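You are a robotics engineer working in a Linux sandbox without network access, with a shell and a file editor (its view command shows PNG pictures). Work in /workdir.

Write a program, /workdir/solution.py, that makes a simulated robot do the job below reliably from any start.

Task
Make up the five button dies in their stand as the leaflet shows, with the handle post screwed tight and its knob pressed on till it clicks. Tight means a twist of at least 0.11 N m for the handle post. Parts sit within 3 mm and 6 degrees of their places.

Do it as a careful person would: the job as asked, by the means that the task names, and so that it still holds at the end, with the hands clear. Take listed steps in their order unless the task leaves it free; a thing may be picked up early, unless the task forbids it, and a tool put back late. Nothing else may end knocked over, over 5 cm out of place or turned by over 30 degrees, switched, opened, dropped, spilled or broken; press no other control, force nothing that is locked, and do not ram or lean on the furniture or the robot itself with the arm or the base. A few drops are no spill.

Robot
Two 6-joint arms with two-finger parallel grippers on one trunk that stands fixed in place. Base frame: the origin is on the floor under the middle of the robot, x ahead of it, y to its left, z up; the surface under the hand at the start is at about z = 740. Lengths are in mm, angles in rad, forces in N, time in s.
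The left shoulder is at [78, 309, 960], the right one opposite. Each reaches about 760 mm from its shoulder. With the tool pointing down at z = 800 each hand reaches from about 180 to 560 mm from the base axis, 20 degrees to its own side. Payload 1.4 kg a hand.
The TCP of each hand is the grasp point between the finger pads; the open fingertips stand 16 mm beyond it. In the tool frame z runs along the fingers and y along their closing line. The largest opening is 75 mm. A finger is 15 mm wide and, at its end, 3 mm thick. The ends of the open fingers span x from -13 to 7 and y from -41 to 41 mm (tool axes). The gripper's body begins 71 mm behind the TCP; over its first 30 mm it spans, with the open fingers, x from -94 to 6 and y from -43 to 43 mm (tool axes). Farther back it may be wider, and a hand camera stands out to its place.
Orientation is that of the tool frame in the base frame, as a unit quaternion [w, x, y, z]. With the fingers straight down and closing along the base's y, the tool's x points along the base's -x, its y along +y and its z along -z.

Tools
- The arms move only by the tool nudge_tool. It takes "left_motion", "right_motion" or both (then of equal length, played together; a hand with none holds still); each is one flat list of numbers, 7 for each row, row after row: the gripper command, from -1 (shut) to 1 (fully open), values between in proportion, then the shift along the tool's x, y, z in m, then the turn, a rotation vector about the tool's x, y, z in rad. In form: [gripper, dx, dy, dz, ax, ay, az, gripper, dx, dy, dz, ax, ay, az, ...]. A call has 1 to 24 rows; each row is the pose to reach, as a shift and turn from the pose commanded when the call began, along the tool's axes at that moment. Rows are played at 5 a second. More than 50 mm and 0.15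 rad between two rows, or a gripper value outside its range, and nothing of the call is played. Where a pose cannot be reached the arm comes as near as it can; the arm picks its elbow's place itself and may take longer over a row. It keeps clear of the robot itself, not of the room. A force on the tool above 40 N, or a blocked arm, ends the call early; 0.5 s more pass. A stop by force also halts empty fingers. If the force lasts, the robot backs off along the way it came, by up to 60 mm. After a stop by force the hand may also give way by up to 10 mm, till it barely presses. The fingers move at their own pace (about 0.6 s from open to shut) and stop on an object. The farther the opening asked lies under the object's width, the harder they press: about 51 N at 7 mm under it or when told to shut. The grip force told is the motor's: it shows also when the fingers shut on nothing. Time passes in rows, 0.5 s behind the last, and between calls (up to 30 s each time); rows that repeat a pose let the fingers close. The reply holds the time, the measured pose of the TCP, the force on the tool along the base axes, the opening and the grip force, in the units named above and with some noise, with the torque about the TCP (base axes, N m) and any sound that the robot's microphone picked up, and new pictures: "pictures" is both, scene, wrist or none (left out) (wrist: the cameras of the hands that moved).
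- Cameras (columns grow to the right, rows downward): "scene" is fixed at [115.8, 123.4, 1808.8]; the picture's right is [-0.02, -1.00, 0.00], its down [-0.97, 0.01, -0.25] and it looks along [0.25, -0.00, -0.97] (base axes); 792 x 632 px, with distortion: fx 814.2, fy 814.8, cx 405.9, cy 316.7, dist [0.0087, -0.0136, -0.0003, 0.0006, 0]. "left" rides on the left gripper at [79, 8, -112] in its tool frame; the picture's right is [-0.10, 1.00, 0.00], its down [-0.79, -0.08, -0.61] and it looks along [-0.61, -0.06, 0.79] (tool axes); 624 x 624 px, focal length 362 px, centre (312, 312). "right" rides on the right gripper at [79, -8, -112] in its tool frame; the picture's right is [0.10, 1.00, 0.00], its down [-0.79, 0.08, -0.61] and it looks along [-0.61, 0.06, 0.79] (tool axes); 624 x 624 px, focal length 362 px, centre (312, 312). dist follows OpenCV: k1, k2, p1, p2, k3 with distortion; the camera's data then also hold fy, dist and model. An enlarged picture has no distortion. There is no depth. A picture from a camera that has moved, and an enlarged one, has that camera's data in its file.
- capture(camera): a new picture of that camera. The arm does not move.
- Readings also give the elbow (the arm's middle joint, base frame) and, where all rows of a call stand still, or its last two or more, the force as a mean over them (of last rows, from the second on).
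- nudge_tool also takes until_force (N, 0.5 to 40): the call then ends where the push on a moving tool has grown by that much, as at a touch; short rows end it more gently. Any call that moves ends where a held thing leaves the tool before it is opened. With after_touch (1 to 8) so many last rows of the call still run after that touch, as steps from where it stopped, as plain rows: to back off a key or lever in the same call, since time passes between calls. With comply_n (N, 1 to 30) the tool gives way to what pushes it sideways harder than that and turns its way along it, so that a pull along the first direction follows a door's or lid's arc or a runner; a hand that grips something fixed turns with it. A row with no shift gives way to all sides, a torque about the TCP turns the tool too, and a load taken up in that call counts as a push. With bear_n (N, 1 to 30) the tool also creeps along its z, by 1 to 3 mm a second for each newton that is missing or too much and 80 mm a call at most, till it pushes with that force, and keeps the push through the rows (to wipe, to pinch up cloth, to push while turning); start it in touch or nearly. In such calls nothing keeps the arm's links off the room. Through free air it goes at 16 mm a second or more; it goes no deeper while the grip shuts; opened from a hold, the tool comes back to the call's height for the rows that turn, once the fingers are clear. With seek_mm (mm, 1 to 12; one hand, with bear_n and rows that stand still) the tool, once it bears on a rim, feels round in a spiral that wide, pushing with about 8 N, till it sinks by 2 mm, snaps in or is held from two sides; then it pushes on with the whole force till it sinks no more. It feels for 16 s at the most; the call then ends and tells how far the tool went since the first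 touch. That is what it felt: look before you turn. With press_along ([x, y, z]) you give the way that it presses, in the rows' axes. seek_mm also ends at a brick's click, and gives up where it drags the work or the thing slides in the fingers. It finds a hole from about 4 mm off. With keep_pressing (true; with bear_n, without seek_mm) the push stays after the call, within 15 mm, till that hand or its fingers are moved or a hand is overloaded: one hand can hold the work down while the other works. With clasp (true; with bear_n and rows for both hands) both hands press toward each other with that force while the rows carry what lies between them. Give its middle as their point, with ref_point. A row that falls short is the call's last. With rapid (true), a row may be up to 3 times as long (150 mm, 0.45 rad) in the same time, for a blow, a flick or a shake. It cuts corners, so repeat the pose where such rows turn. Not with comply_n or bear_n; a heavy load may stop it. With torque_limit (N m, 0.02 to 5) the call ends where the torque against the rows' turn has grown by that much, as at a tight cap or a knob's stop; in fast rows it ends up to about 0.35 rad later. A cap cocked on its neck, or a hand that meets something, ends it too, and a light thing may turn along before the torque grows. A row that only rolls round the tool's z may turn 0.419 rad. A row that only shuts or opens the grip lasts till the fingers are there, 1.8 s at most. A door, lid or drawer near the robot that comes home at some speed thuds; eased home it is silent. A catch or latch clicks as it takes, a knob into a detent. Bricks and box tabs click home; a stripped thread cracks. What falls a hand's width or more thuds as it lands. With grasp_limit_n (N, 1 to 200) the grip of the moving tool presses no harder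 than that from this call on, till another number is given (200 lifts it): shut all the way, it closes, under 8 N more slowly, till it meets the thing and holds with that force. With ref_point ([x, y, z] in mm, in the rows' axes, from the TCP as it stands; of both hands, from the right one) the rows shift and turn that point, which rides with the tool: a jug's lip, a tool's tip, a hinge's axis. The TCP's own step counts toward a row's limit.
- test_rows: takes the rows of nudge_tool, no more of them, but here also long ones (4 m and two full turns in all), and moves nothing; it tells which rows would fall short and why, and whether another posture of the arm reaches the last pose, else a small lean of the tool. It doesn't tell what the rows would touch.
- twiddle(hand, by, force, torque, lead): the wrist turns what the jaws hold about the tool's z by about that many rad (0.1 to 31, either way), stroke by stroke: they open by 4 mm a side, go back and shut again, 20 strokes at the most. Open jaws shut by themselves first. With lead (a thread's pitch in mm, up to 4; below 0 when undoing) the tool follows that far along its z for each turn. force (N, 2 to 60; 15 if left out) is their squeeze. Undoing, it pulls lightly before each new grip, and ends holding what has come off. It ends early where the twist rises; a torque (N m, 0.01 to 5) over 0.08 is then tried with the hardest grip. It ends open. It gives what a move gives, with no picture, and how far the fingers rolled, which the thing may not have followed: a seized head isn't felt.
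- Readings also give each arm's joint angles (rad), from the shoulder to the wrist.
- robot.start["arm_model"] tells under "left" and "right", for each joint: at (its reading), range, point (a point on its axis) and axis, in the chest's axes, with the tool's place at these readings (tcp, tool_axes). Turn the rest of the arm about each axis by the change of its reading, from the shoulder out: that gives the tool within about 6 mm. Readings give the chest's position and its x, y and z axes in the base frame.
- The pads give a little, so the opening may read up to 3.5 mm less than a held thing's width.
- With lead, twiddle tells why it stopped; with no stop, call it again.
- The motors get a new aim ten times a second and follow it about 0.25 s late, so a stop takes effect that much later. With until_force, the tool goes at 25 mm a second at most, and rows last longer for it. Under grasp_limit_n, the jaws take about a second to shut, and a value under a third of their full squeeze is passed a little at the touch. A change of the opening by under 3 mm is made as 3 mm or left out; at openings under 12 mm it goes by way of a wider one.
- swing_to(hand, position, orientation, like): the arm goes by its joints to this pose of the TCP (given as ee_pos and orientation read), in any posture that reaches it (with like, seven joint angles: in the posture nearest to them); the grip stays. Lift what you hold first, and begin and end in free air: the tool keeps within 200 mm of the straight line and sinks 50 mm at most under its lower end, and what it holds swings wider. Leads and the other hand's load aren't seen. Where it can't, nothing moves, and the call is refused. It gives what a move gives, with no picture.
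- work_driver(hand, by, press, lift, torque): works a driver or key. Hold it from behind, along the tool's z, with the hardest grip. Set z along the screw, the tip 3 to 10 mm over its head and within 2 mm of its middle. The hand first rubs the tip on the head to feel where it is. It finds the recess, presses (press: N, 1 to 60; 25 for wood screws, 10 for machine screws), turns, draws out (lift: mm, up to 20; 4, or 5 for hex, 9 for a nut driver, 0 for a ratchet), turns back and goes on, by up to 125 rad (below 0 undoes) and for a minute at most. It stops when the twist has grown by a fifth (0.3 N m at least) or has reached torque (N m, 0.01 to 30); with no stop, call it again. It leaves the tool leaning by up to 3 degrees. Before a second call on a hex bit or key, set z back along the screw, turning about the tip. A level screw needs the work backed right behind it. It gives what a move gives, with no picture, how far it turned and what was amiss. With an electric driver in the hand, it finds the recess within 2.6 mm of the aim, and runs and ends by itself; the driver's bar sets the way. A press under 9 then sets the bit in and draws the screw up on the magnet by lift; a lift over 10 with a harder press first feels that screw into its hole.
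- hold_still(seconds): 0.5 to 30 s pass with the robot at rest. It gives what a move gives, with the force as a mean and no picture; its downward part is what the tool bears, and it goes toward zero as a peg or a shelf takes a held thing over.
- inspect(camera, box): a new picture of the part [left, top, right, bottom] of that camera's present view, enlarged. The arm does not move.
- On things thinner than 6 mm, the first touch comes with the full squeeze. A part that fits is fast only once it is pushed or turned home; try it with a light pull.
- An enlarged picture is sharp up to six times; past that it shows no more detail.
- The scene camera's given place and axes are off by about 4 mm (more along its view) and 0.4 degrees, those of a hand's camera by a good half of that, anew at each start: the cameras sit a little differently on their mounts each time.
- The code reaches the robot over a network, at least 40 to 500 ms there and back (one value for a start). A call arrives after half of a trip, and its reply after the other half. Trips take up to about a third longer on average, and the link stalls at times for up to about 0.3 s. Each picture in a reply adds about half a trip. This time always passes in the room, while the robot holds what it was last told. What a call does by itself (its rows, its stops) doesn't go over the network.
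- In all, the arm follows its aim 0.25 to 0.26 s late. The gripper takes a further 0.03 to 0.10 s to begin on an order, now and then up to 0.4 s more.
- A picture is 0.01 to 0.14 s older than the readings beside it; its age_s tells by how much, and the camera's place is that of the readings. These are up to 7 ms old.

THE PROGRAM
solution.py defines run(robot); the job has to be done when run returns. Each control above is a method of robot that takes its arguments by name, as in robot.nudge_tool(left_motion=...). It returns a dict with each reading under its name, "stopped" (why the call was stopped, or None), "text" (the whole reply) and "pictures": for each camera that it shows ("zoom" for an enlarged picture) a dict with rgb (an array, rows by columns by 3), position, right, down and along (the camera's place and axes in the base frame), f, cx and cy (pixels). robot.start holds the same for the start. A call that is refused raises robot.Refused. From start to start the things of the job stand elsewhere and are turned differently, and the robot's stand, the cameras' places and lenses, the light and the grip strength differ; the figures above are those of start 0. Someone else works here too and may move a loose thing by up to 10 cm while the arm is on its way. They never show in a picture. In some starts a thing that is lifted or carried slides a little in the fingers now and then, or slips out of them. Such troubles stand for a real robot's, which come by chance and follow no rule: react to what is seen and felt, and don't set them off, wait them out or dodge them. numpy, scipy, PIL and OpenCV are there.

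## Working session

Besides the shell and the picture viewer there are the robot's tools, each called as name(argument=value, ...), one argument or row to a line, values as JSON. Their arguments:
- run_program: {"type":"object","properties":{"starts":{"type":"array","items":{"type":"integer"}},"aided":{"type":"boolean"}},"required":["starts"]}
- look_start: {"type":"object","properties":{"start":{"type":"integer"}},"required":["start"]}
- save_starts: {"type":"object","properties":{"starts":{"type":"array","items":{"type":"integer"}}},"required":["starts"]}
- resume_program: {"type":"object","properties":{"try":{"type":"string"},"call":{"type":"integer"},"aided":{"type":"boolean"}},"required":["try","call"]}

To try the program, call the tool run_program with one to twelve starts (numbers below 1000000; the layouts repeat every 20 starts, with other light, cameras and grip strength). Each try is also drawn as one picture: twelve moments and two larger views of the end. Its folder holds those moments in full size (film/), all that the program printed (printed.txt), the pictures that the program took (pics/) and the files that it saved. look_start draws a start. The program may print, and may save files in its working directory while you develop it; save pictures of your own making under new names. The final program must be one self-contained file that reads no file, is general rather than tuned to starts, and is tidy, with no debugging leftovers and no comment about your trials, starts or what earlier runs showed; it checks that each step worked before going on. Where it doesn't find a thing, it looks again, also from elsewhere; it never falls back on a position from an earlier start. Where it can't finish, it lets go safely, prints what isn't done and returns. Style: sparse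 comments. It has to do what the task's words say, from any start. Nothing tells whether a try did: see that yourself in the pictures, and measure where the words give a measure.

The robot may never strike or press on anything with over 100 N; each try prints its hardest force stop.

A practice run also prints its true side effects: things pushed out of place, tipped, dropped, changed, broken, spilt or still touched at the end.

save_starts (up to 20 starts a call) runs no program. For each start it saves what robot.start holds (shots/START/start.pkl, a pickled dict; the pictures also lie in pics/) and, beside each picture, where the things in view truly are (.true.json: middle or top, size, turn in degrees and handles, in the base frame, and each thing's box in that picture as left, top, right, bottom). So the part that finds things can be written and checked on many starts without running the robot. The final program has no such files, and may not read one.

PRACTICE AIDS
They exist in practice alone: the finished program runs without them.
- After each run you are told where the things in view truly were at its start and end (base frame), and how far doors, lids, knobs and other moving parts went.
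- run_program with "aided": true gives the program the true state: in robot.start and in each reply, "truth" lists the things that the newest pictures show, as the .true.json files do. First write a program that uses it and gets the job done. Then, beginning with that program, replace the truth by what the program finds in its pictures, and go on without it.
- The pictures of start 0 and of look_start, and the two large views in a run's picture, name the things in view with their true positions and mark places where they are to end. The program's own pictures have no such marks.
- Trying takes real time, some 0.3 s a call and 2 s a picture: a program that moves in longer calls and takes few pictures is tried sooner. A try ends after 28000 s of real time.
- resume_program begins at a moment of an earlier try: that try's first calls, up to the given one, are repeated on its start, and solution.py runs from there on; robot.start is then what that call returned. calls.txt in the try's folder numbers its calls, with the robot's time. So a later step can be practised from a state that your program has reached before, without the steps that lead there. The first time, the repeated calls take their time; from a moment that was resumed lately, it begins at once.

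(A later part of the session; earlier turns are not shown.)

run_program(
  starts=[0],
)

```text
start 0: the program ran to its end; ended at 4 s after 7 calls; force stops 0; side effects: none; picture: runs/003_start0/film.png
truly, at the start (base frame, mm): die stand middle [375.0, 142.0, 759.0], turned -130.0 degrees; smallest anvil middle [302.0, 375.0, 758.0], turned -90.0 degrees; smallest brass sleeve middle [285.0, -100.0, 759.0], turned -92.0 degrees; yellow plunger middle [464.0, -255.0, 762.0], turned -92.0 degrees; small anvil middle [377.0, -104.0, 758.0], turned -92.0 degrees; small brass sleeve middle [393.0, 449.0, 759.0], turned -90.0 degrees; green plunger middle [485.0, 524.0, 762.0], turned -90.0 degrees; medium anvil middle [394.0, 375.0, 758.0], turned -90.0 degrees; medium brass sleeve middle [469.0, -107.0, 759.0], turned -92.0 degrees; red plunger middle [393.0, 523.0, 762.0], turned -90.0 degrees; large anvil middle [372.0, -252.0, 758.0], turned -92.0 degrees; large brass sleeve middle [301.0, 449.0, 759.0], turned -90.0 degrees; blue plunger middle [374.0, -178.0, 762.0], turned -92.0 degrees; largest anvil middle [485.0, 450.0, 758.0], turned -90.0 degrees; largest brass sleeve middle [282.0, -174.0, 759.0], turned -92.0 degrees; black plunger middle [486.0, 376.0, 762.0], turned -90.0 degrees
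truly, at the end (base frame, mm): die stand middle [375.0, 142.0, 759.0], turned -130.0 degrees; smallest anvil middle [302.0, 375.0, 758.0], turned -90.0 degrees; smallest brass sleeve middle [285.0, -100.0, 759.0], turned -92.0 degrees; yellow plunger middle [464.0, -255.0, 762.0], turned -92.0 degrees; small anvil middle [377.0, -104.0, 758.0], turned -92.0 degrees; small brass sleeve middle [393.0, 449.0, 759.0], turned -90.0 degrees; green plunger middle [485.0, 524.0, 762.0], turned -90.0 degrees; medium anvil middle [394.0, 375.0, 758.0], turned -90.0 degrees; medium brass sleeve middle [469.0, -107.0, 759.0], turned -92.0 degrees; red plunger middle [393.0, 523.0, 762.0], turned -90.0 degrees; large anvil middle [372.0, -252.0, 758.0], turned -92.0 degrees; large brass sleeve middle [301.0, 449.0, 759.0], turned -90.0 degrees; blue plunger middle [374.0, -178.0, 762.0], turned -92.0 degrees; largest anvil middle [485.0, 450.0, 758.0], turned -90.0 degrees; largest brass sleeve middle [282.0, -174.0, 759.0], turned -92.0 degrees; black plunger middle [486.0, 376.0, 762.0], turned -90.0 degrees
2.50 times; it has an f, cx and cy of its own
{'position': array([ 115.8,  123.4, 1808.8]), 'right': array([-0.0154, -0.9999,  0.    ]), 'down': array([-0.9687,  0.0149, -0.2478]), 'along': array([ 0.2478, -0.0038, -0.9688]), 'f': 3583.9, 'cx': 554.0, 'cy': 1436.0, 'age_s': 0.076, 'rgb': (632, 792, 3)}
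{'position': array([ 115.8,  123.4, 1808.8]), 'right': array([-0.0154, -0.9999,  0.    ]), 'down': array([-0.9687,  0.0149, -0.2478]), 'along': array([ 0.2478, -0.0038, -0.9688]), 'f': 3489.7, 'cx': -209.8, 'cy': 1398.2, 'age_s': 0.068, 'rgb': (632, 792, 3)}
{'position': array([ 115.8,  123.4, 1808.8]), 'right': array([-0.0154, -0.9999,  0.    ]), 'down': array([-0.9687,  0.0149, -0.2478]), 'along': array([ 0.2478, -0.0038, -0.9688]), 'f': 3686.9, 'cx': 547.2, 'cy': 1058.5, 'age_s': 0.064, 'rgb': (632, 792, 3)}
{'position': array([ 115.8,  123.4, 1808.8]), 'right': array([-0.0154, -0.9999,  0.    ]), 'down': array([-0.9687,  0.0149, -0.2478]), 'along': array([ 0.2478, -0.0038, -0.9688]), 'f': 3585.6, 'cx': -193.9, 'cy': 1016.1, 'age_s': 0.079, 'rgb': (632, 792, 3)}
{'position': array([ 115.8,  123.4, 1808.8]), 'right': array([-0.0154, -0.9999,  0.    ]), 'down': array([-0.9687,  0.0149, -0.2478]), 'along': array([ 0.2478, -0.0038, -0.9688]), 'f': 3219.6, 'cx': 468.7, 'cy': 263.4, 'age_s': 0.084, 'rgb': (632, 792, 3)}
{'position': array([ 253.9, -220.5, 1078.2]), 'right': array([-0.0962,  0.9953,  0.0081]), 'down': array([0.7841, 0.0709, 0.6166]), 'along': array([ 0.6131,  0.0657, -0.7872]), 'f': 663.5, 'cx': 223.9, 'cy': 517.6, 'age_s': 0.08, 'rgb': (624, 624, 3)}
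{'position': array([ 200.4,  447.5, 1077.3]), 'right': array([0.0938, 0.9954, 0.0169]), 'down': array([ 0.7907, -0.0848,  0.6063]), 'along': array([ 0.605 , -0.0436, -0.7951]), 'f': 902.3, 'cx': 304.5, 'cy': 454.3, 'age_s': 0.075, 'rgb': (624, 624, 3)}
```

```bash
cd /workdir; ls -R runs/003_start0; cat runs/003_start0/calls.txt; cat runs/003_start0/printed.txt | head -40; python3 -c "
import cv2,glob,numpy as np
f=sorted(glob.glob('runs/003_start0/pics/*zoom*.png'));print(f)
i=[cv2.imread(x) for x in f]
cv2.imwrite('v/a.png',np.vstack([np.hstack(i[:2]),np.hstack(i[2:4])]))
cv2.imwrite('v/b.png',np.hstack([i[4][:624],i[5],i[6]]))
"
```

```text
runs/003_start0:
calls.txt
film
film.png
pics
printed.txt
solution.py

runs/003_start0/film:
00_0s.png
01_0s.png
02_0s.png
03_0s.png
04_0s.png
05_0s.png
06_4s.png
07_4s.png
08_4s.png
09_4s.png
10_4s.png
11_4s.png

runs/003_start0/pics:
000_left.json
000_left.png
000_right.json
000_right.png
000_scene.json
000_scene.png
001_zoom.json
001_zoom.png
002_zoom.json
002_zoom.png
003_zoom.json
003_zoom.png
004_zoom.json
004_zoom.png
005_zoom.json
005_zoom.png
006_zoom.json
006_zoom.png
007_zoom.json
007_zoom.png
1 0.2 s inspect
2 0.8 s inspect
3 1.3 s inspect
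4 1.9 s inspect
5 2.4 s inspect
6 2.9 s inspect
7 3.5 s inspect
2.50 times; it has an f, cx and cy of its own
{'position': array([ 115.8,  123.4, 1808.8]), 'right': array([-0.0154, -0.9999,  0.    ]), 'down': array([-0.9687,  0.0149, -0.2478]), 'along': array([ 0.2478, -0.0038, -0.9688]), 'f': 3583.9, 'cx': 554.0, 'cy': 1436.0, 'age_s': 0.076, 'rgb': (632, 792, 3)}
{'position': array([ 115.8,  123.4, 1808.8]), 'right': array([-0.0154, -0.9999,  0.    ]), 'down': array([-0.9687,  0.0149, -0.2478]), 'along': array([ 0.2478, -0.0038, -0.9688]), 'f': 3489.7, 'cx': -209.8, 'cy': 1398.2, 'age_s': 0.068, 'rgb': (632, 792, 3)}
{'position': array([ 115.8,  123.4, 1808.8]), 'right': array([-0.0154, -0.9999,  0.    ]), 'down': array([-0.9687,  0.0149, -0.2478]), 'along': array([ 0.2478, -0.0038, -0.9688]), 'f': 3686.9, 'cx': 547.2, 'cy': 1058.5, 'age_s': 0.064, 'rgb': (632, 792, 3)}
{'position': array([ 115.8,  123.4, 1808.8]), 'right': array([-0.0154, -0.9999,  0.    ]), 'down': array([-0.9687,  0.0149, -0.2478]), 'along': array([ 0.2478, -0.0038, -0.9688]), 'f': 3585.6, 'cx': -193.9, 'cy': 1016.1, 'age_s': 0.079, 'rgb': (632, 792, 3)}
{'position': array([ 115.8,  123.4, 1808.8]), 'right': array([-0.0154, -0.9999,  0.    ]), 'down': array([-0.9687,  0.0149, -0.2478]), 'along': array([ 0.2478, -0.0038, -0.9688]), 'f': 3219.6, 'cx': 468.7, 'cy': 263.4, 'age_s': 0.084, 'rgb': (632, 792, 3)}
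{'position': array([ 253.9, -220.5, 1078.2]), 'right': array([-0.0962,  0.9953,  0.0081]), 'down': array([0.7841, 0.0709, 0.6166]), 'along': array([ 0.6131,  0.0657, -0.7872]), 'f': 663.5, 'cx': 223.9, 'cy': 517.6, 'age_s': 0.08, 'rgb': (624, 624, 3)}
{'position': array([ 200.4,  447.5, 1077.3]), 'right': array([0.0938, 0.9954, 0.0169]), 'down': array([ 0.7907, -0.0848,  0.6063]), 'along': array([ 0.605 , -0.0436, -0.7951]), 'f': 902.3, 'cx': 304.5, 'cy': 454.3, 'age_s': 0.075, 'rgb': (624, 624, 3)}
['runs/003_start0/pics/001_zoom.png', 'runs/003_start0/pics/002_zoom.png', 'runs/003_start0/pics/003_zoom.png', 'runs/003_start0/pics/004_zoom.png', 'runs/003_start0/pics/005_zoom.png', 'runs/003_start0/pics/006_zoom.png', 'runs/003_start0/pics/007_zoom.png']
```

View /workdir/v/a.png

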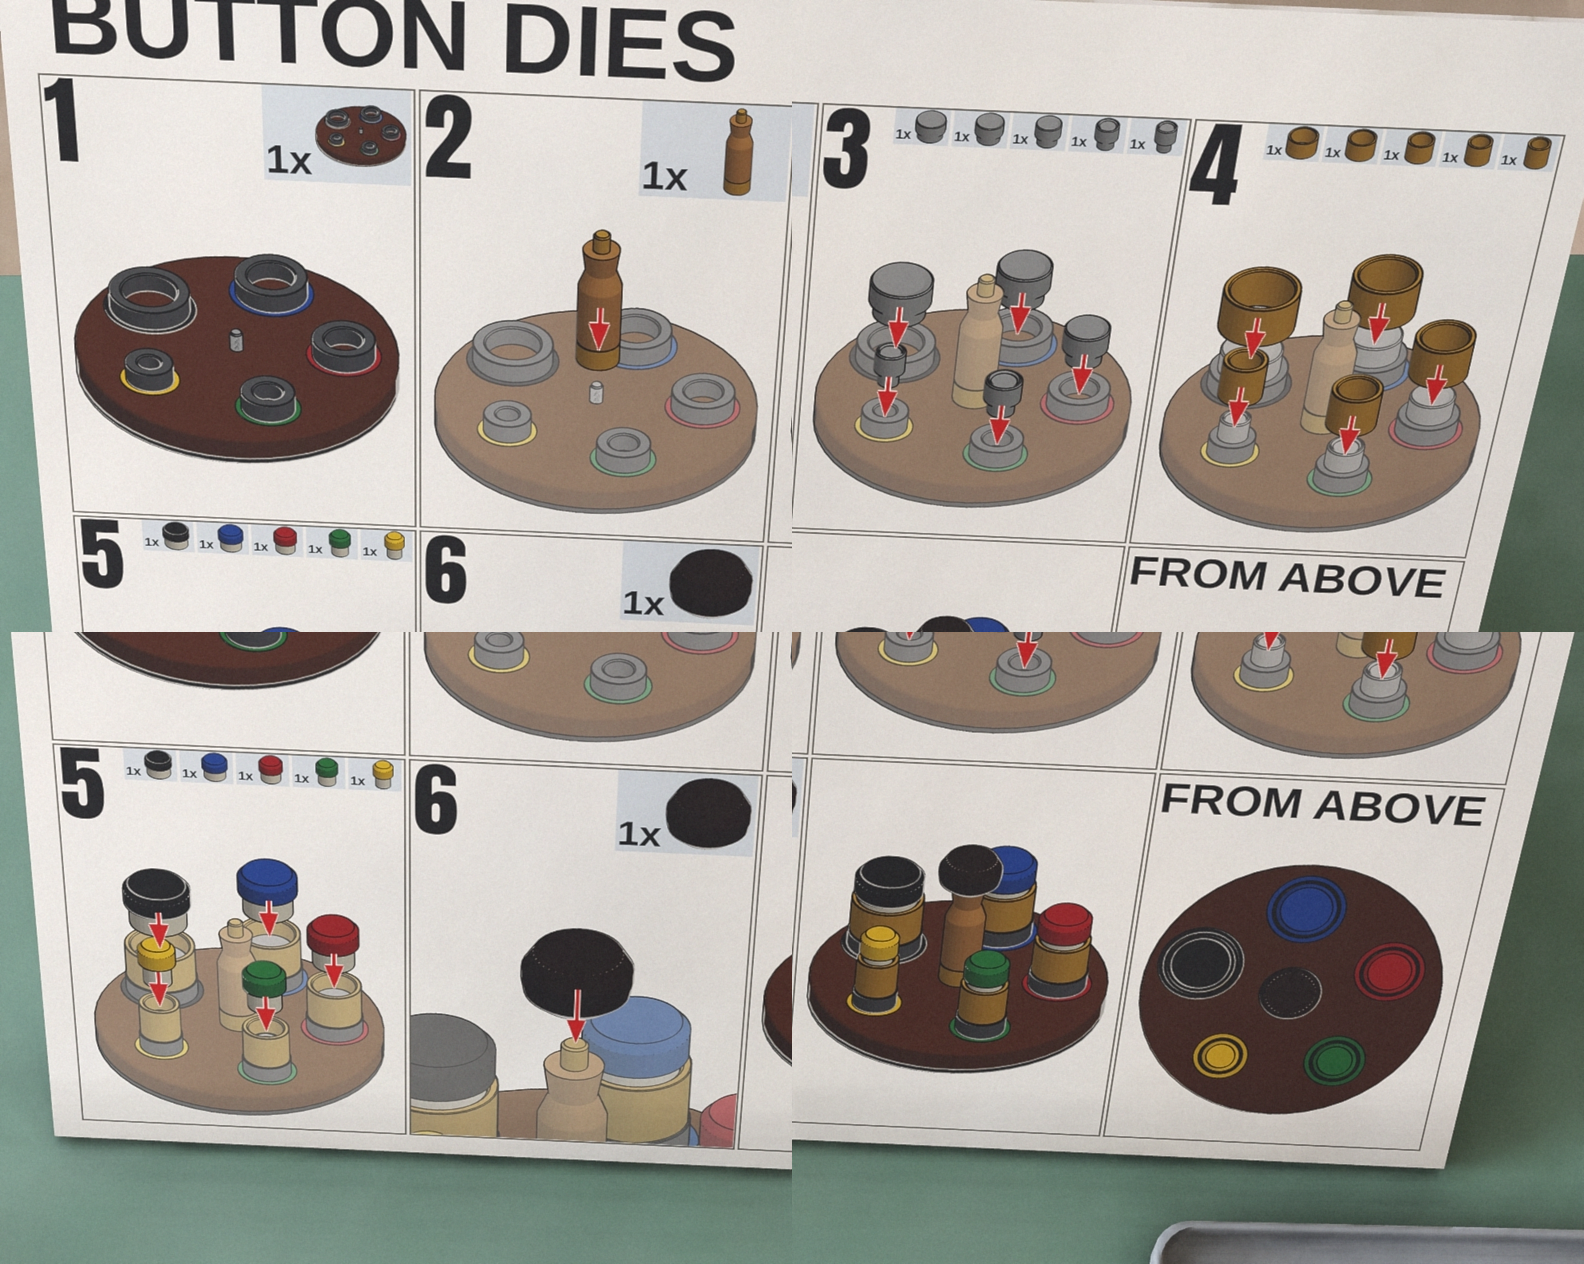

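View /workdir/v/b.png

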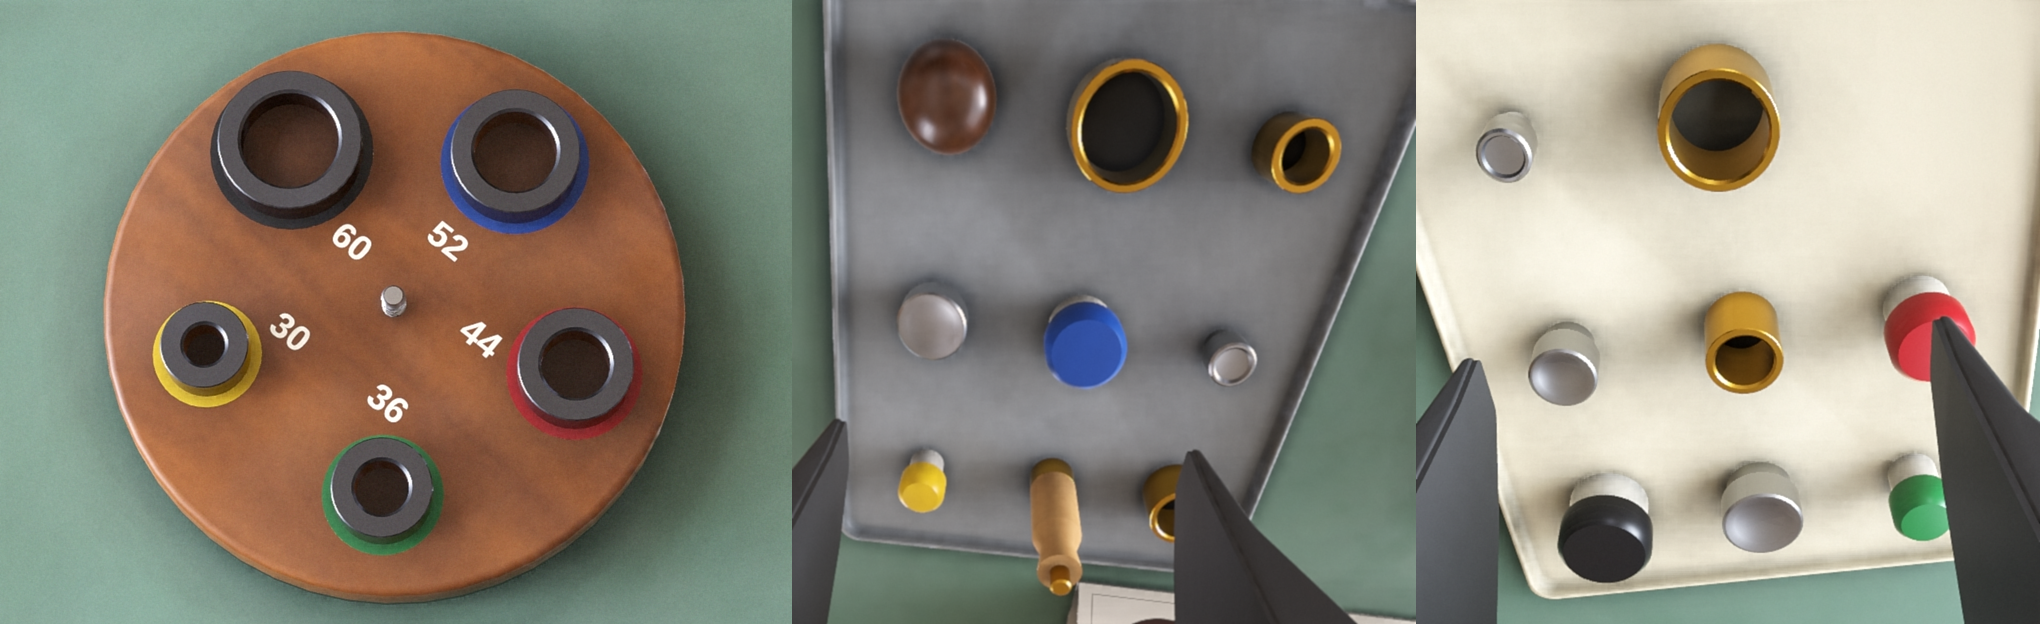

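```bash
cd /workdir; cat > kin.py <<'E'
import numpy as np,pickle
from scipy.spatial.transform import Rotation as Rot
def rv(v): return Rot.from_rotvec(v).as_matrix()
class Kin:
    def __init__(s,st,side):
        m=st['arm_model'][side]
        s.at=np.array(m['at']);s.rng=np.array(m['range']);s.pt=np.array(m['point'])+[0,0,960];s.ax=np.array(m['axis'])
        s.tcp=np.array(m['tcp'])+[0,0,960];s.R=np.array(m['tool_axes']).T
    def fk(s,q):
        R=np.eye(3);t=np.zeros(3);P=[];A=[]
        for i in range(7):
            P.append(R@s.pt[i]+t);A.append(R@s.ax[i])
            Ri=rv(s.ax[i]*(q[i]-s.at[i]))
            t=t+R@(s.pt[i]-Ri@s.pt[i]);R=R@Ri
        return R@s.tcp+t,R@s.R,np.array(P),np.array(A)
    def ik(s,p,R,q=None):
        q=s.at.copy() if q is None else q.copy()
        for it in range(60):
            p0,R0,P,A=s.fk(q)
            e=np.r_[p-p0,200*Rot.from_matrix(R@R0.T).as_rotvec()]
            if np.abs(e).max()<.05: return q,True
            J=np.vstack([np.cross(A,p0-P).T,200*A.T])
            d=J.T@np.linalg.solve(J@J.T+25*np.eye(6),e)
            d*=min(1,.4/np.abs(d).max())
            q=np.clip(q+d,s.rng[:,0],s.rng[:,1])
        return q,False
def pose(yaw,pitch):
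    return rv([0,0,yaw])@rv([0,-pitch,0])@np.diag([-1.,1,-1])
if __name__=='__main__':
    st=pickle.load(open('shots/0/start.pkl','rb'))
    k=Kin(st,'left')
    p,R,P,A=k.fk(np.array([0,0,0,np.pi/2,np.pi/2,np.pi/2,0]));print(p.round(1),R.round(3),P.round(1),A.round(3),sep='\n')
    k2=Kin(st,'right')
    p,R,P,A=k2.fk(np.array([0,0,0,np.pi/2,np.pi/2,np.pi/2,0]));print(p.round(1),R.round(3),P.round(1),A.round(3),sep='\n')
    for z in (770,820,880):
      for pitch in (-10,0,10,20,30):
        o=[]
        for yaw in (0,30,60,90,110):
            ok=[r for r in range(100,700,10) if k.ik(np.array([60+r,300,z]),pose(np.radians(yaw),np.radians(pitch)))[1]]
            o.append((ok[0],ok[-1]) if ok else None)
        print(z,pitch,o)
E
python3 kin.py
```

```text
[ 281.1  300.1 1043.7]
[[-1. -0.  0.]
 [-0.  1. -0.]
 [-0. -0. -1.]]
[[  60.   300.   919.1]
 [  80.   300.   960. ]
 [  80.   300.   960. ]
 [  80.   300.  1224. ]
 [ 325.   300.  1284. ]
 [ 364.5  300.  1210.1]
 [ 325.   300.  1174.7]]
[[ 0.  0. -1.]
 [-0.  1.  0.]
 [ 0.  0.  0.]
 [-0.  1.  0.]
 [-0.  1.  0.]
 [ 1.  0.  0.]
 [-0.  0.  1.]]
[ 281.  -300.  1043.7]
[[-1. -0.  0.]
 [-0.  1.  0.]
 [-0.  0. -1.]]
[[  60.  -300.   919.1]
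 [  80.  -300.   960. ]
 [  80.  -300.   960. ]
 [  80.  -299.9 1224. ]
 [ 325.  -299.9 1284. ]
 [ 364.5 -299.9 1210. ]
 [ 325.  -300.  1174.7]]
[[ 0.  0.  1.]
 [-0.  1.  0.]
 [ 0.  0.  0.]
 [-0.  1.  0.]
 [-0.  1.  0.]
 [-1. -0. -0.]
 [ 0.  0. -1.]]
770 -10 [(100, 440), (100, 450), (100, 480), (100, 520), (100, 550)]
770 0 [(100, 480), (100, 490), (100, 510), (100, 530), (100, 540)]
770 10 [(100, 530), (100, 530), (100, 530), (100, 530), (100, 530)]
770 20 [(130, 570), (130, 560), (110, 550), (100, 530), (130, 510)]
770 30 [(180, 610), (160, 600), (110, 570), (100, 520), None]
820 -10 [(100, 430), (100, 440), (100, 470), (100, 520), (100, 550)]
820 0 [(100, 480), (100, 480), (100, 500), (100, 520), (100, 530)]
820 10 [(100, 520), (100, 520), (100, 520), (100, 520), (100, 520)]
820 20 [(100, 560), (100, 560), (100, 540), (100, 520), (130, 500)]
820 30 [(100, 610), (100, 590), (100, 560), (100, 520), None]
880 -10 [(100, 410), (100, 420), (100, 450), (100, 500), (100, 530)]
880 0 [(100, 460), (100, 460), (100, 480), (100, 500), (100, 520)]
880 10 [(100, 500), (100, 500), (100, 500), (100, 500), (100, 500)]
880 20 [(100, 550), (100, 540), (100, 520), (100, 500), (130, 470)]
880 30 [(100, 590), (100, 580), (100, 550), (100, 490), None]
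```

View /workdir/runs/003_start0/film.png

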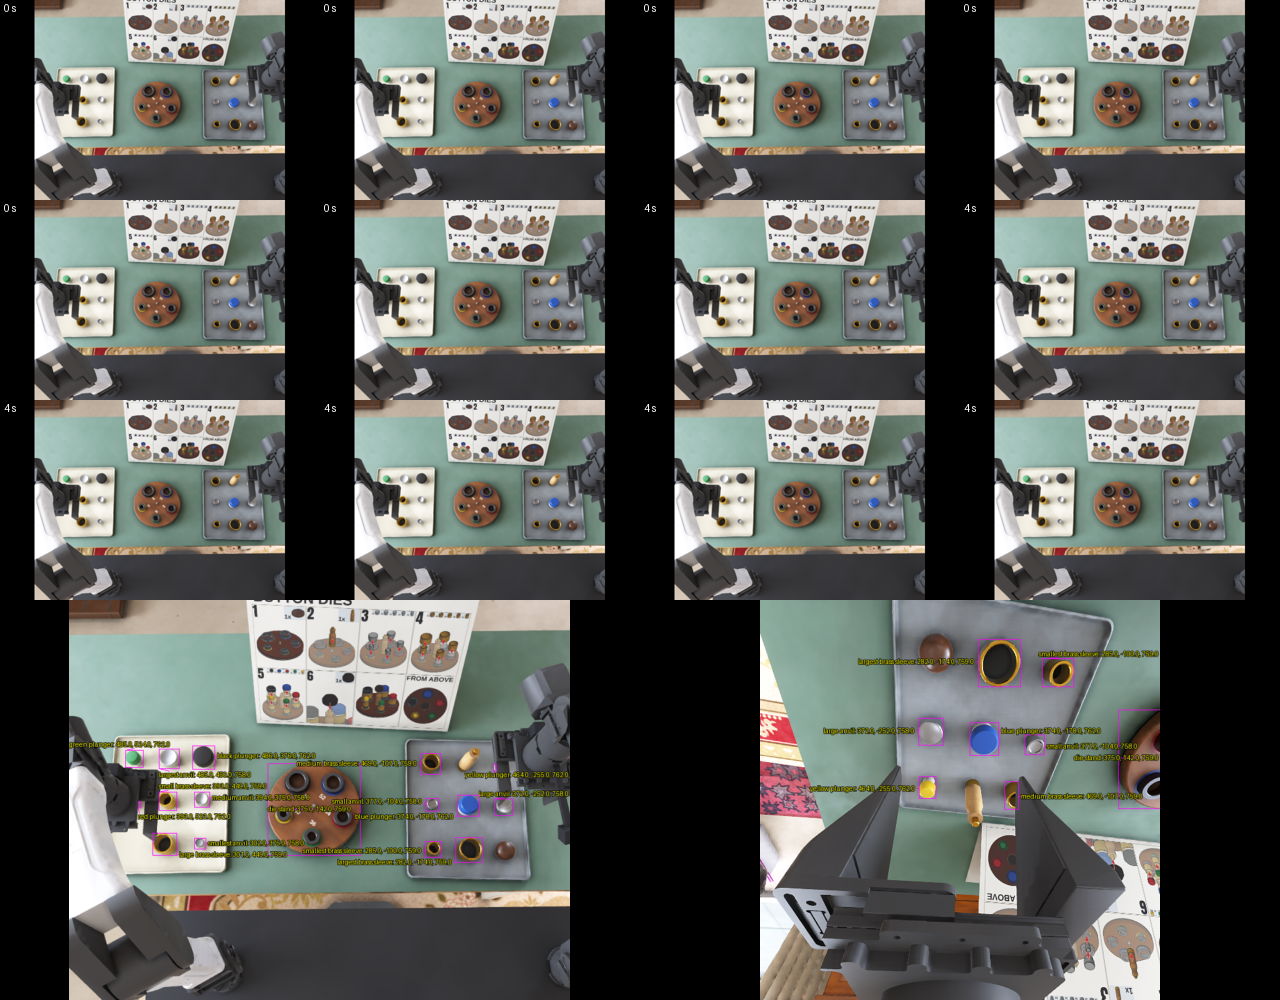

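```bash
cd /workdir; cat > solution.py <<'E'
import numpy as np, pickle, os
from scipy.spatial.transform import Rotation as Rot
def rv(v): return Rot.from_rotvec(v).as_matrix()
def ori(yaw,pitch): return rv([0,0,np.radians(yaw)])@rv([0,-np.radians(pitch),0])@np.diag([-1.,1,-1])
def meas(r,s):
    q=r[s+'_orientation']; return np.array(r[s+'_ee_pos'],float),Rot.from_quat([q[1],q[2],q[3],q[0]]).as_matrix()
LOG=[]
def run(robot):
    print(os.getcwd())
    last=[robot.start]
    cmd={s:meas(robot.start,s) for s in('left','right')}
    def go(s,p,R,g=1,pic='none',step=30,**k):
        p0,R0=cmd[s]
        d=R0.T@(np.array(p)-p0); w=Rot.from_matrix(R0.T@R).as_rotvec()
        n=int(max(1,np.ceil(np.linalg.norm(d)/step),np.ceil(np.linalg.norm(w)/.12)))
        rows=[]
        for i in range(1,n+1): rows+=[g,*(d*i/n/1000),*(w*i/n)]
        r=robot.nudge_tool(**{s+'_motion':[float(x) for x in rows]},pictures=pic,**k)
        cmd[s]=(np.array(p,float),R); last[0]=r
        pm,Rm=meas(r,s)
        print(s,'t',r['time_s'],'cmd',np.round(p,1),'err',(pm-p).round(1),np.degrees(Rot.from_matrix(Rm@R.T).as_rotvec()).round(2),'F',r[s+'_wrist_force'],r[s+'_torque'],r['stopped'])
        LOG.append((s,np.array(p,float),R,r))
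        return r
    r=go('left',[280,441,965],ori(0,0));print(r['text']);print(r.keys())
    go('left',[375,142,900],ori(-25,0),pic='wrist')
    go('left',[375,142,840],ori(-25,0),pic='wrist')
    p=np.array([375,142,840.])
    for d in ([1,0,0],[1,0,0],[1,0,0],[2,0,0],[2,0,0],[-1,0,0],[-1,0,0],[-2,0,0],[-2,0,0],[-2,0,0],[-2,0,0],[0,1,0],[0,1,0],[0,2,0],[0,2,0],[0,-1,0],[0,-1,0],[0,-2,0],[0,-2,0],[0,-2,0],[0,0,1],[0,0,1],[0,0,2],[0,0,2],[0,0,2],[0,0,2],[0,0,2],[0,0,-2],[0,0,-2],[0,0,-2],[0,0,-2],[0,0,-2]):
        p=p+d; go('left',p,ori(-25,0))
    for i in range(3):
        r=robot.hold_still(seconds=1);print(r['left_ee_pos'],r['left_wrist_force'])
    go('left',[375,142,840],ori(-25,0),pic='wrist')
    go('left',[375,142,840],ori(-85,0),pic='wrist')
    go('left',[375,142,840],ori(35,0),pic='both')
    go('left',[375,142,840],ori(-25,20),pic='wrist')
    go('left',[420,120,830],ori(-25,20),pic='wrist',g=0)
    go('left',[320,170,830],ori(-25,0),pic='wrist',g=-1)
    go('left',[320,170,880],ori(-25,0))
    go('left',[394,450,880],ori(20,0),pic='wrist')
    go('left',[394,450,830],ori(20,0),pic='wrist')
    go('left',[485,450,830],ori(20,20),pic='both')
    go('right',[374,-178,900],ori(20,0),pic='wrist')
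    go('right',[300,-178,840],ori(20,0),pic='wrist')
    go('right',[380,-178,840],ori(20,20),pic='both')
    pickle.dump(LOG,open('log.pkl','wb'))
E
```

```text
(no output)
```

run_program(
  starts=[0],
)

```text
start 0: the program ran to its end; ended at 73 s after 51 calls; force stops 0; side effects: none; picture: runs/004_start0/film.png
truly, at the start (base frame, mm): die stand middle [375.0, 142.0, 759.0], turned -130.0 degrees; smallest anvil middle [302.0, 375.0, 758.0], turned -90.0 degrees; smallest brass sleeve middle [285.0, -100.0, 759.0], turned -92.0 degrees; yellow plunger middle [464.0, -255.0, 762.0], turned -92.0 degrees; small anvil middle [377.0, -104.0, 758.0], turned -92.0 degrees; small brass sleeve middle [393.0, 449.0, 759.0], turned -90.0 degrees; green plunger middle [485.0, 524.0, 762.0], turned -90.0 degrees; medium anvil middle [394.0, 375.0, 758.0], turned -90.0 degrees; medium brass sleeve middle [469.0, -107.0, 759.0], turned -92.0 degrees; red plunger middle [393.0, 523.0, 762.0], turned -90.0 degrees; large anvil middle [372.0, -252.0, 758.0], turned -92.0 degrees; large brass sleeve middle [301.0, 449.0, 759.0], turned -90.0 degrees; blue plunger middle [374.0, -178.0, 762.0], turned -92.0 degrees; largest anvil middle [485.0, 450.0, 758.0], turned -90.0 degrees; largest brass sleeve middle [282.0, -174.0, 759.0], turned -92.0 degrees; black plunger middle [486.0, 376.0, 762.0], turned -90.0 degrees
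truly, at the end (base frame, mm): die stand middle [375.0, 142.0, 759.0], turned -130.0 degrees; smallest anvil middle [302.0, 375.0, 758.0], turned -90.0 degrees; smallest brass sleeve middle [285.0, -100.0, 759.0], turned -92.0 degrees; yellow plunger middle [464.0, -255.0, 762.0], turned -92.0 degrees; small anvil middle [377.0, -104.0, 758.0], turned -92.0 degrees; small brass sleeve middle [393.0, 449.0, 759.0], turned -90.0 degrees; green plunger middle [485.0, 524.0, 762.0], turned -90.0 degrees; medium anvil middle [394.0, 375.0, 758.0], turned -90.0 degrees; medium brass sleeve middle [469.0, -107.0, 759.0], turned -92.0 degrees; red plunger middle [393.0, 523.0, 762.0], turned -90.0 degrees; large anvil middle [372.0, -252.0, 758.0], turned -92.0 degrees; large brass sleeve middle [301.0, 449.0, 759.0], turned -90.0 degrees; blue plunger middle [374.0, -178.0, 762.0], turned -92.0 degrees; largest anvil middle [485.0, 450.0, 758.0], turned -90.0 degrees; largest brass sleeve middle [282.0, -174.0, 759.0], turned -92.0 degrees; black plunger middle [486.0, 376.0, 762.0], turned -90.0 degrees
6 -0.07] F [-0.3, 0.2, -1.4] [-0.07, -0.03, -0.01] None
left t 33.1 cmd [372. 140. 850.] err [-1.6  0.7 -4.8] [-0.01  0.47 -0.07] F [1.7, -1.3, -0.8] [-0.03, -0.07, 0.0] None
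left t 34.2 cmd [372. 140. 852.] err [-1.5  0.5 -3.8] [-0.06  0.25 -0.07] F [-0.1, -0.1, 0.0] [-0.05, -0.02, -0.03] None
left t 35.2 cmd [372. 140. 850.] err [-1.1  0.4 -2. ] [-0.2   0.16 -0.07] F [-0.2, 0.2, -0.3] [-0.04, 0.0, 0.02] None
left t 36.3 cmd [372. 140. 848.] err [-1.   0.4  0. ] [-0.2   0.16 -0.07] F [-0.5, 0.3, -0.2] [-0.03, 0.01, 0.01] None
left t 37.3 cmd [372. 140. 846.] err [-1.   0.2  1.9] [-0.2   0.16 -0.07] F [0.8, 0.5, 0.4] [-0.02, 0.02, 0.02] None
left t 38.4 cmd [372. 140. 844.] err [-0.7 -0.2  2.3] [-0.25 -0.06 -0.07] F [1.0, 0.6, 0.5] [0.04, 0.03, -0.01] None
left t 39.4 cmd [372. 140. 842.] err [-0.3  0.2  3.1] [-0.25 -0.06 -0.07] F [1.7, -0.1, 1.2] [0.0, 0.02, 0.0] None
[371.6, 140.3, 845.1] [0.5, -0.5, 0.9]
[371.5, 140.3, 845.0] [0.3, 1.5, 0.2]
[371.5, 140.3, 845.0] [0.1, 0.3, 1.5]
left t 46.2 cmd [375 142 840] err [-2.1 -0.1  2.7] [-0.22  0.05  0.04] F [-0.2, -0.5, 1.8] [0.04, 0.06, 0.02] None
left t 49.0 cmd [375 142 840] err [-0.7  0.8 -1.9] [0.23 0.25 0.19] F [-1.7, 1.5, -1.0] [-0.03, -0.01, 0.06] None
left t 53.6 cmd [375 142 840] err [-2.2  0.7 -1.5] [ 0.22  0.43 -0.45] F [-6.0, 1.8, -0.6] [-0.1, -0.04, -0.07] None
left t 56.9 cmd [375 142 840] err [-0.6  2.8 -1.6] [0.27 0.15 0.43] F [4.6, -2.1, -0.3] [0.01, 0.08, 0.12] None
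left t 58.3 cmd [420 120 830] err [1.7 1.4 0.9] [-0.13 -0.61  0.37] F [-6.9, 2.3, 0.3] [-0.05, -0.06, 0.08] None
left t 60.1 cmd [320 170 830] err [1.7 0.6 0.3] [-0.05 -0.22 -0.07] F [4.8, -3.0, -0.5] [0.04, -0.07, -0.01] None
left t 61.6 cmd [320 170 880] err [ 2.1  1.7 -1.7] [ 0.3   0.29 -0.18] F [-0.9, 1.1, -2.1] [-0.02, -0.09, 0.02] None
left t 64.4 cmd [394 450 880] err [-1.5  0.4  4.1] [ 0.13 -0.09 -0.19] F [-8.4, -4.1, -1.6] [0.08, -0.14, 0.04] None
left t 65.8 cmd [394 450 830] err [0.2 0.2 3.7] [ 0.25 -0.07 -0.19] F [1.3, 0.8, 1.4] [-0.05, 0.07, -0.01] None
left t 67.7 cmd [485 450 830] err [-0.5  1.6  2.3] [ 0.    0.12 -0.23] F [-2.3, -0.4, 0.1] [-0.03, 0.07, -0.06] None
right t 69.5 cmd [ 374 -178  900] err [-1.1  0.1 -1.6] [-0.04  0.23 -0.19] F [-3.4, -1.9, 0.4] [0.01, 0.09, -0.05] None
right t 71.3 cmd [ 300 -178  840] err [ 0.5  2.1 -1.9] [-0.1   0.56  0.04] F [2.7, 1.0, 0.0] [0.01, 0.12, 0.03] None
right t 73.0 cmd [ 380 -178  840] err [-1.2  2.2 -2.4] [-0.23  0.42  0.1 ] F [3.1, 0.4, -2.9] [0.0, -0.08, 0.02] None
```

```bash
cd /workdir; head -62 runs/004_start0/printed.txt; ls runs/004_start0 runs/004_start0/pics | grep -v json; cat > mont.py <<'E'
import cv2,sys,numpy as np,os
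def mont(ims,out,cols=4,w=480,labels=None):
    T=[]
    for i,im in enumerate(ims):
        lab=labels[i] if labels else ''
        if isinstance(im,str): lab=lab or os.path.basename(im); im=cv2.imread(im)
        s=w/max(im.shape[:2]); im=cv2.resize(im,None,fx=s,fy=s,interpolation=cv2.INTER_AREA if s<1 else cv2.INTER_CUBIC)
        c=np.zeros((w,w,3),np.uint8); c[:im.shape[0],:im.shape[1]]=im[:w,:w]
        cv2.putText(c,str(lab),(4,16),0,.55,(0,0,0),3);cv2.putText(c,str(lab),(4,16),0,.55,(0,255,255),1); T.append(c)
    while len(T)%cols: T.append(np.zeros((w,w,3),np.uint8))
    cv2.imwrite(out,np.vstack([np.hstack(T[i:i+cols]) for i in range(0,len(T),cols)]))
if __name__=='__main__': mont(sys.argv[4:],sys.argv[1],int(sys.argv[2]),int(sys.argv[3]))
E
python3 mont.py v/a.png 4 480 $(ls runs/004_start0/pics/*.png | tail -n +4)
```

```text
/workdir/runs/004_start0
left t 0.9 cmd [280 441 965] err [ 0.  -0.2  0.2] [ 0.23 -0.11  0.23] F [-0.3, 0.3, -0.8] [0.04, 0.03, 0.03] None
time_s: 0.9
left_ee_pos: [280.0, 440.8, 965.2]
left_orientation: [0.001, -0.002, 1.0, 0.002]
left_wrist_force: [-0.3, 0.3, -0.8]
left_torque: [0.04, 0.03, 0.03]
left_finger_gap: 75.0
left_gripper_force: 0.0
left_joint angles: [-0.489, 0.101, 0.0, 1.777, 1.26, 1.573, -0.485]
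left_elbow: [101.0, 322.1, 1223.1]
right_ee_pos: [334.0, -211.2, 966.7]
right_orientation: [0.003, 0.001, 1.0, 0.004]
right_wrist_force: [-0.2, 0.0, -0.1]
right_torque: [0.0, 0.03, 0.02]
right_finger_gap: 75.0
right_gripper_force: 0.0
right_joint angles: [0.267, 0.215, 0.0, 1.639, 1.281, 1.564, 0.269]
right_elbow: [133.8, -280.0, 1217.8]
left joints allow a turn about the tool's z of: [1.571, -2.618]
chest position: [0.2, -0.0, 959.9]
chest axes: [[1.0, 0.0, 0.0], [0.0, 1.0, 0.0], [0.0, 0.0, 1.0]]
dict_keys(['stopped', 'text', 'time_s', 'left_ee_pos', 'left_orientation', 'left_wrist_force', 'left_torque', 'left_finger_gap', 'left_gripper_force', 'left_joint angles', 'left_elbow', 'right_ee_pos', 'right_orientation', 'right_wrist_force', 'right_torque', 'right_finger_gap', 'right_gripper_force', 'right_joint angles', 'right_elbow', "left joints allow a turn about the tool's z of", 'chest position', 'chest axes', 'pictures'])
left t 4.1 cmd [375 142 900] err [-4.6 -0.1 -1.8] [-0.47 -0.01 -0.07] F [-5.1, 2.5, -1.5] [0.03, -0.1, 0.05] None
left t 5.5 cmd [375 142 840] err [-1.4 -0.2  1.7] [-0.39 -0.15  0.04] F [-1.1, 0.4, 0.8] [0.03, 0.08, 0.07] None
left t 6.7 cmd [376. 142. 840.] err [-2.1  0.3  0.9] [-0.34  0.07 -0.07] F [-3.6, 0.2, 1.0] [0.01, -0.04, 0.04] None
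left t 7.8 cmd [377. 142. 840.] err [-2.3 -0.5  1.2] [-0.39 -0.15 -0.07] F [-1.3, 1.3, -0.2] [-0.06, 0.02, 0.04] None
left t 8.8 cmd [378. 142. 840.] err [-1.3 -0.3  0.7] [-0.39 -0.15 -0.07] F [-4.0, 0.9, -0.4] [-0.06, -0.04, 0.03] None
left t 9.9 cmd [380. 142. 840.] err [-1.1 -0.6 -0.7] [-0.39 -0.15 -0.07] F [-2.6, 0.6, -0.5] [-0.01, -0.04, 0.02] None
left t 11.0 cmd [382. 142. 840.] err [-0.9 -0.2  0.3] [-0.43 -0.37 -0.07] F [-3.2, 0.8, -0.9] [-0.06, -0.02, 0.05] None
left t 12.0 cmd [381. 142. 840.] err [ 0.4 -0.3  0.3] [-0.43 -0.37 -0.07] F [-2.1, -0.1, 0.0] [-0.03, 0.03, 0.03] None
left t 13.1 cmd [380. 142. 840.] err [ 1.2 -0.5  0.3] [-0.43 -0.37 -0.07] F [-2.0, 0.5, -0.5] [-0.04, -0.04, 0.01] None
left t 14.1 cmd [378. 142. 840.] err [-0.2 -0.6 -1.1] [-0.34  0.07 -0.18] F [7.8, -3.0, -1.6] [-0.02, -0.02, -0.06] None
left t 15.2 cmd [376. 142. 840.] err [-0.1  0.7 -2.5] [-0.04  0.36 -0.18] F [1.5, -0.9, 0.0] [-0.01, 0.01, 0.01] None
left t 16.2 cmd [374. 142. 840.] err [-0.8  1.  -2. ] [-0.01  0.47 -0.18] F [2.5, -0.2, -0.1] [-0.01, 0.02, -0.03] None
left t 17.3 cmd [372. 142. 840.] err [ 0.5  1.2 -2.4] [-0.01  0.47 -0.18] F [7.2, -3.2, -0.5] [0.04, 0.04, -0.06] None
left t 18.4 cmd [372. 143. 840.] err [-0.4  1.1 -1.8] [-0.01  0.47 -0.18] F [3.3, -1.2, -0.5] [-0.01, 0.0, 0.01] None
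left t 19.4 cmd [372. 144. 840.] err [-0.3  0.6 -1.9] [-0.01  0.47 -0.07] F [2.1, -1.1, -0.4] [-0.04, 0.0, -0.02] None
left t 20.5 cmd [372. 146. 840.] err [-0.5 -0.6 -2. ] [-0.01  0.47  0.04] F [3.2, -0.9, -0.8] [-0.02, 0.04, 0.01] None
left t 21.5 cmd [372. 148. 840.] err [-1.3 -1.4 -1.7] [-0.01  0.47  0.04] F [2.2, -1.6, -0.1] [0.02, 0.05, 0.01] None
left t 22.6 cmd [372. 147. 840.] err [-1.3 -0.3 -1.7] [-0.01  0.47  0.04] F [1.4, -2.0, -0.5] [0.01, 0.03, 0.0] None
left t 23.6 cmd [372. 146. 840.] err [-1.6  0.1 -1.7] [ 0.04  0.7  -0.07] F [0.0, 0.6, -0.7] [-0.01, 0.0, -0.01] None
left t 24.7 cmd [372. 144. 840.] err [-2.   1.2 -1.7] [ 0.01  0.58 -0.07] F [-0.7, -0.2, -0.5] [-0.04, 0.03, -0.05] None
left t 25.8 cmd [372. 142. 840.] err [-2.   1.9 -1.4] [-0.01  0.47 -0.07] F [-1.4, 0.6, 0.0] [0.01, 0.02, -0.04] None
left t 26.8 cmd [372. 140. 840.] err [-0.8  0.9 -0.2] [-0.09  0.14 -0.18] F [-0.8, 1.5, 0.0] [-0.04, 0.0, -0.01] None
left t 27.9 cmd [372. 140. 841.] err [-0.1 -0.9  0.1] [-0.25 -0.06 -0.18] F [-1.8, 1.9, -0.5] [-0.05, 0.02, 0.0] None
left t 28.9 cmd [372. 140. 842.] err [ 0.1 -0.9 -0.9] [-0.25 -0.06 -0.18] F [-1.2, 1.1, 0.2] [-0.02, -0.02, -0.03] None
left t 30.0 cmd [372. 140. 844.] err [-0.7 -0.1 -2.6] [-0.22  0.05 -0.18] F [-1.6, 0.5, -0.1] [-0.02, -0.01, 0.0] None
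left t 31.0 cmd [372. 140. 846.] err [-1.4  0.5 -3.8] [-0.06  0.25 -0.07] F [-0.7, 0.4, -1.3] [-0.04, -0.05, 0.01] None
left t 32.1 cmd [372. 140. 848.] err [-1.2  0.3 -4.3] [-0.04  0.36 -0.07] F [-0.3, 0.2, -1.4] [-0.07, -0.03, -0.01] None
left t 33.1 cmd [372. 140. 850.] err [-1.6  0.7 -4.8] [-0.01  0.47 -0.07] F [1.7, -1.3, -0.8] [-0.03, -0.07, 0.0] None
left t 34.2 cmd [372. 140. 852.] err [-1.5  0.5 -3.8] [-0.06  0.25 -0.07] F [-0.1, -0.1, 0.0] [-0.05, -0.02, -0.03] None
left t 35.2 cmd [372. 140. 850.] err [-1.1  0.4 -2. ] [-0.2   0.16 -0.07] F [-0.2, 0.2, -0.3] [-0.04, 0.0, 0.02] None
left t 36.3 cmd [372. 140. 848.] err [-1.   0.4  0. ] [-0.2   0.16 -0.07] F [-0.5, 0.3, -0.2] [-0.03, 0.01, 0.01] None
left t 37.3 cmd [372. 140. 846.] err [-1.   0.2  1.9] [-0.2   0.16 -0.07] F [0.8, 0.5, 0.4] [-0.02, 0.02, 0.02] None
left t 38.4 cmd [372. 140. 844.] err [-0.7 -0.2  2.3] [-0.25 -0.06 -0.07] F [1.0, 0.6, 0.5] [0.04, 0.03, -0.01] None
left t 39.4 cmd [372. 140. 842.] err [-0.3  0.2  3.1] [-0.25 -0.06 -0.07] F [1.7, -0.1, 1.2] [0.0, 0.02, 0.0] None
[371.6, 140.3, 845.1] [0.5, -0.5, 0.9]
[371.5, 140.3, 845.0] [0.3, 1.5, 0.2]
[371.5, 140.3, 845.0] [0.1, 0.3, 1.5]
left t 46.2 cmd [375 142 840] err [-2.1 -0.1  2.7] [-0.22  0.05  0.04] F [-0.2, -0.5, 1.8] [0.04, 0.06, 0.02] None
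left t 49.0 cmd [375 142 840] err [-0.7  0.8 -1.9] [0.23 0.25 0.19] F [-1.7, 1.5, -1.0] [-0.03, -0.01, 0.06] None
runs/004_start0:
calls.txt
film
film.png
log.pkl
pics
printed.txt
solution.py

runs/004_start0/pics:
000_left.png
000_right.png
000_scene.png
002_left.png
003_left.png
047_left.png
048_left.png
050_left.png
050_scene.png
051_left.png
052_left.png
053_left.png
056_left.png
057_left.png
059_left.png
059_scene.png
060_right.png
061_right.png
062_right.png
062_scene.png
```

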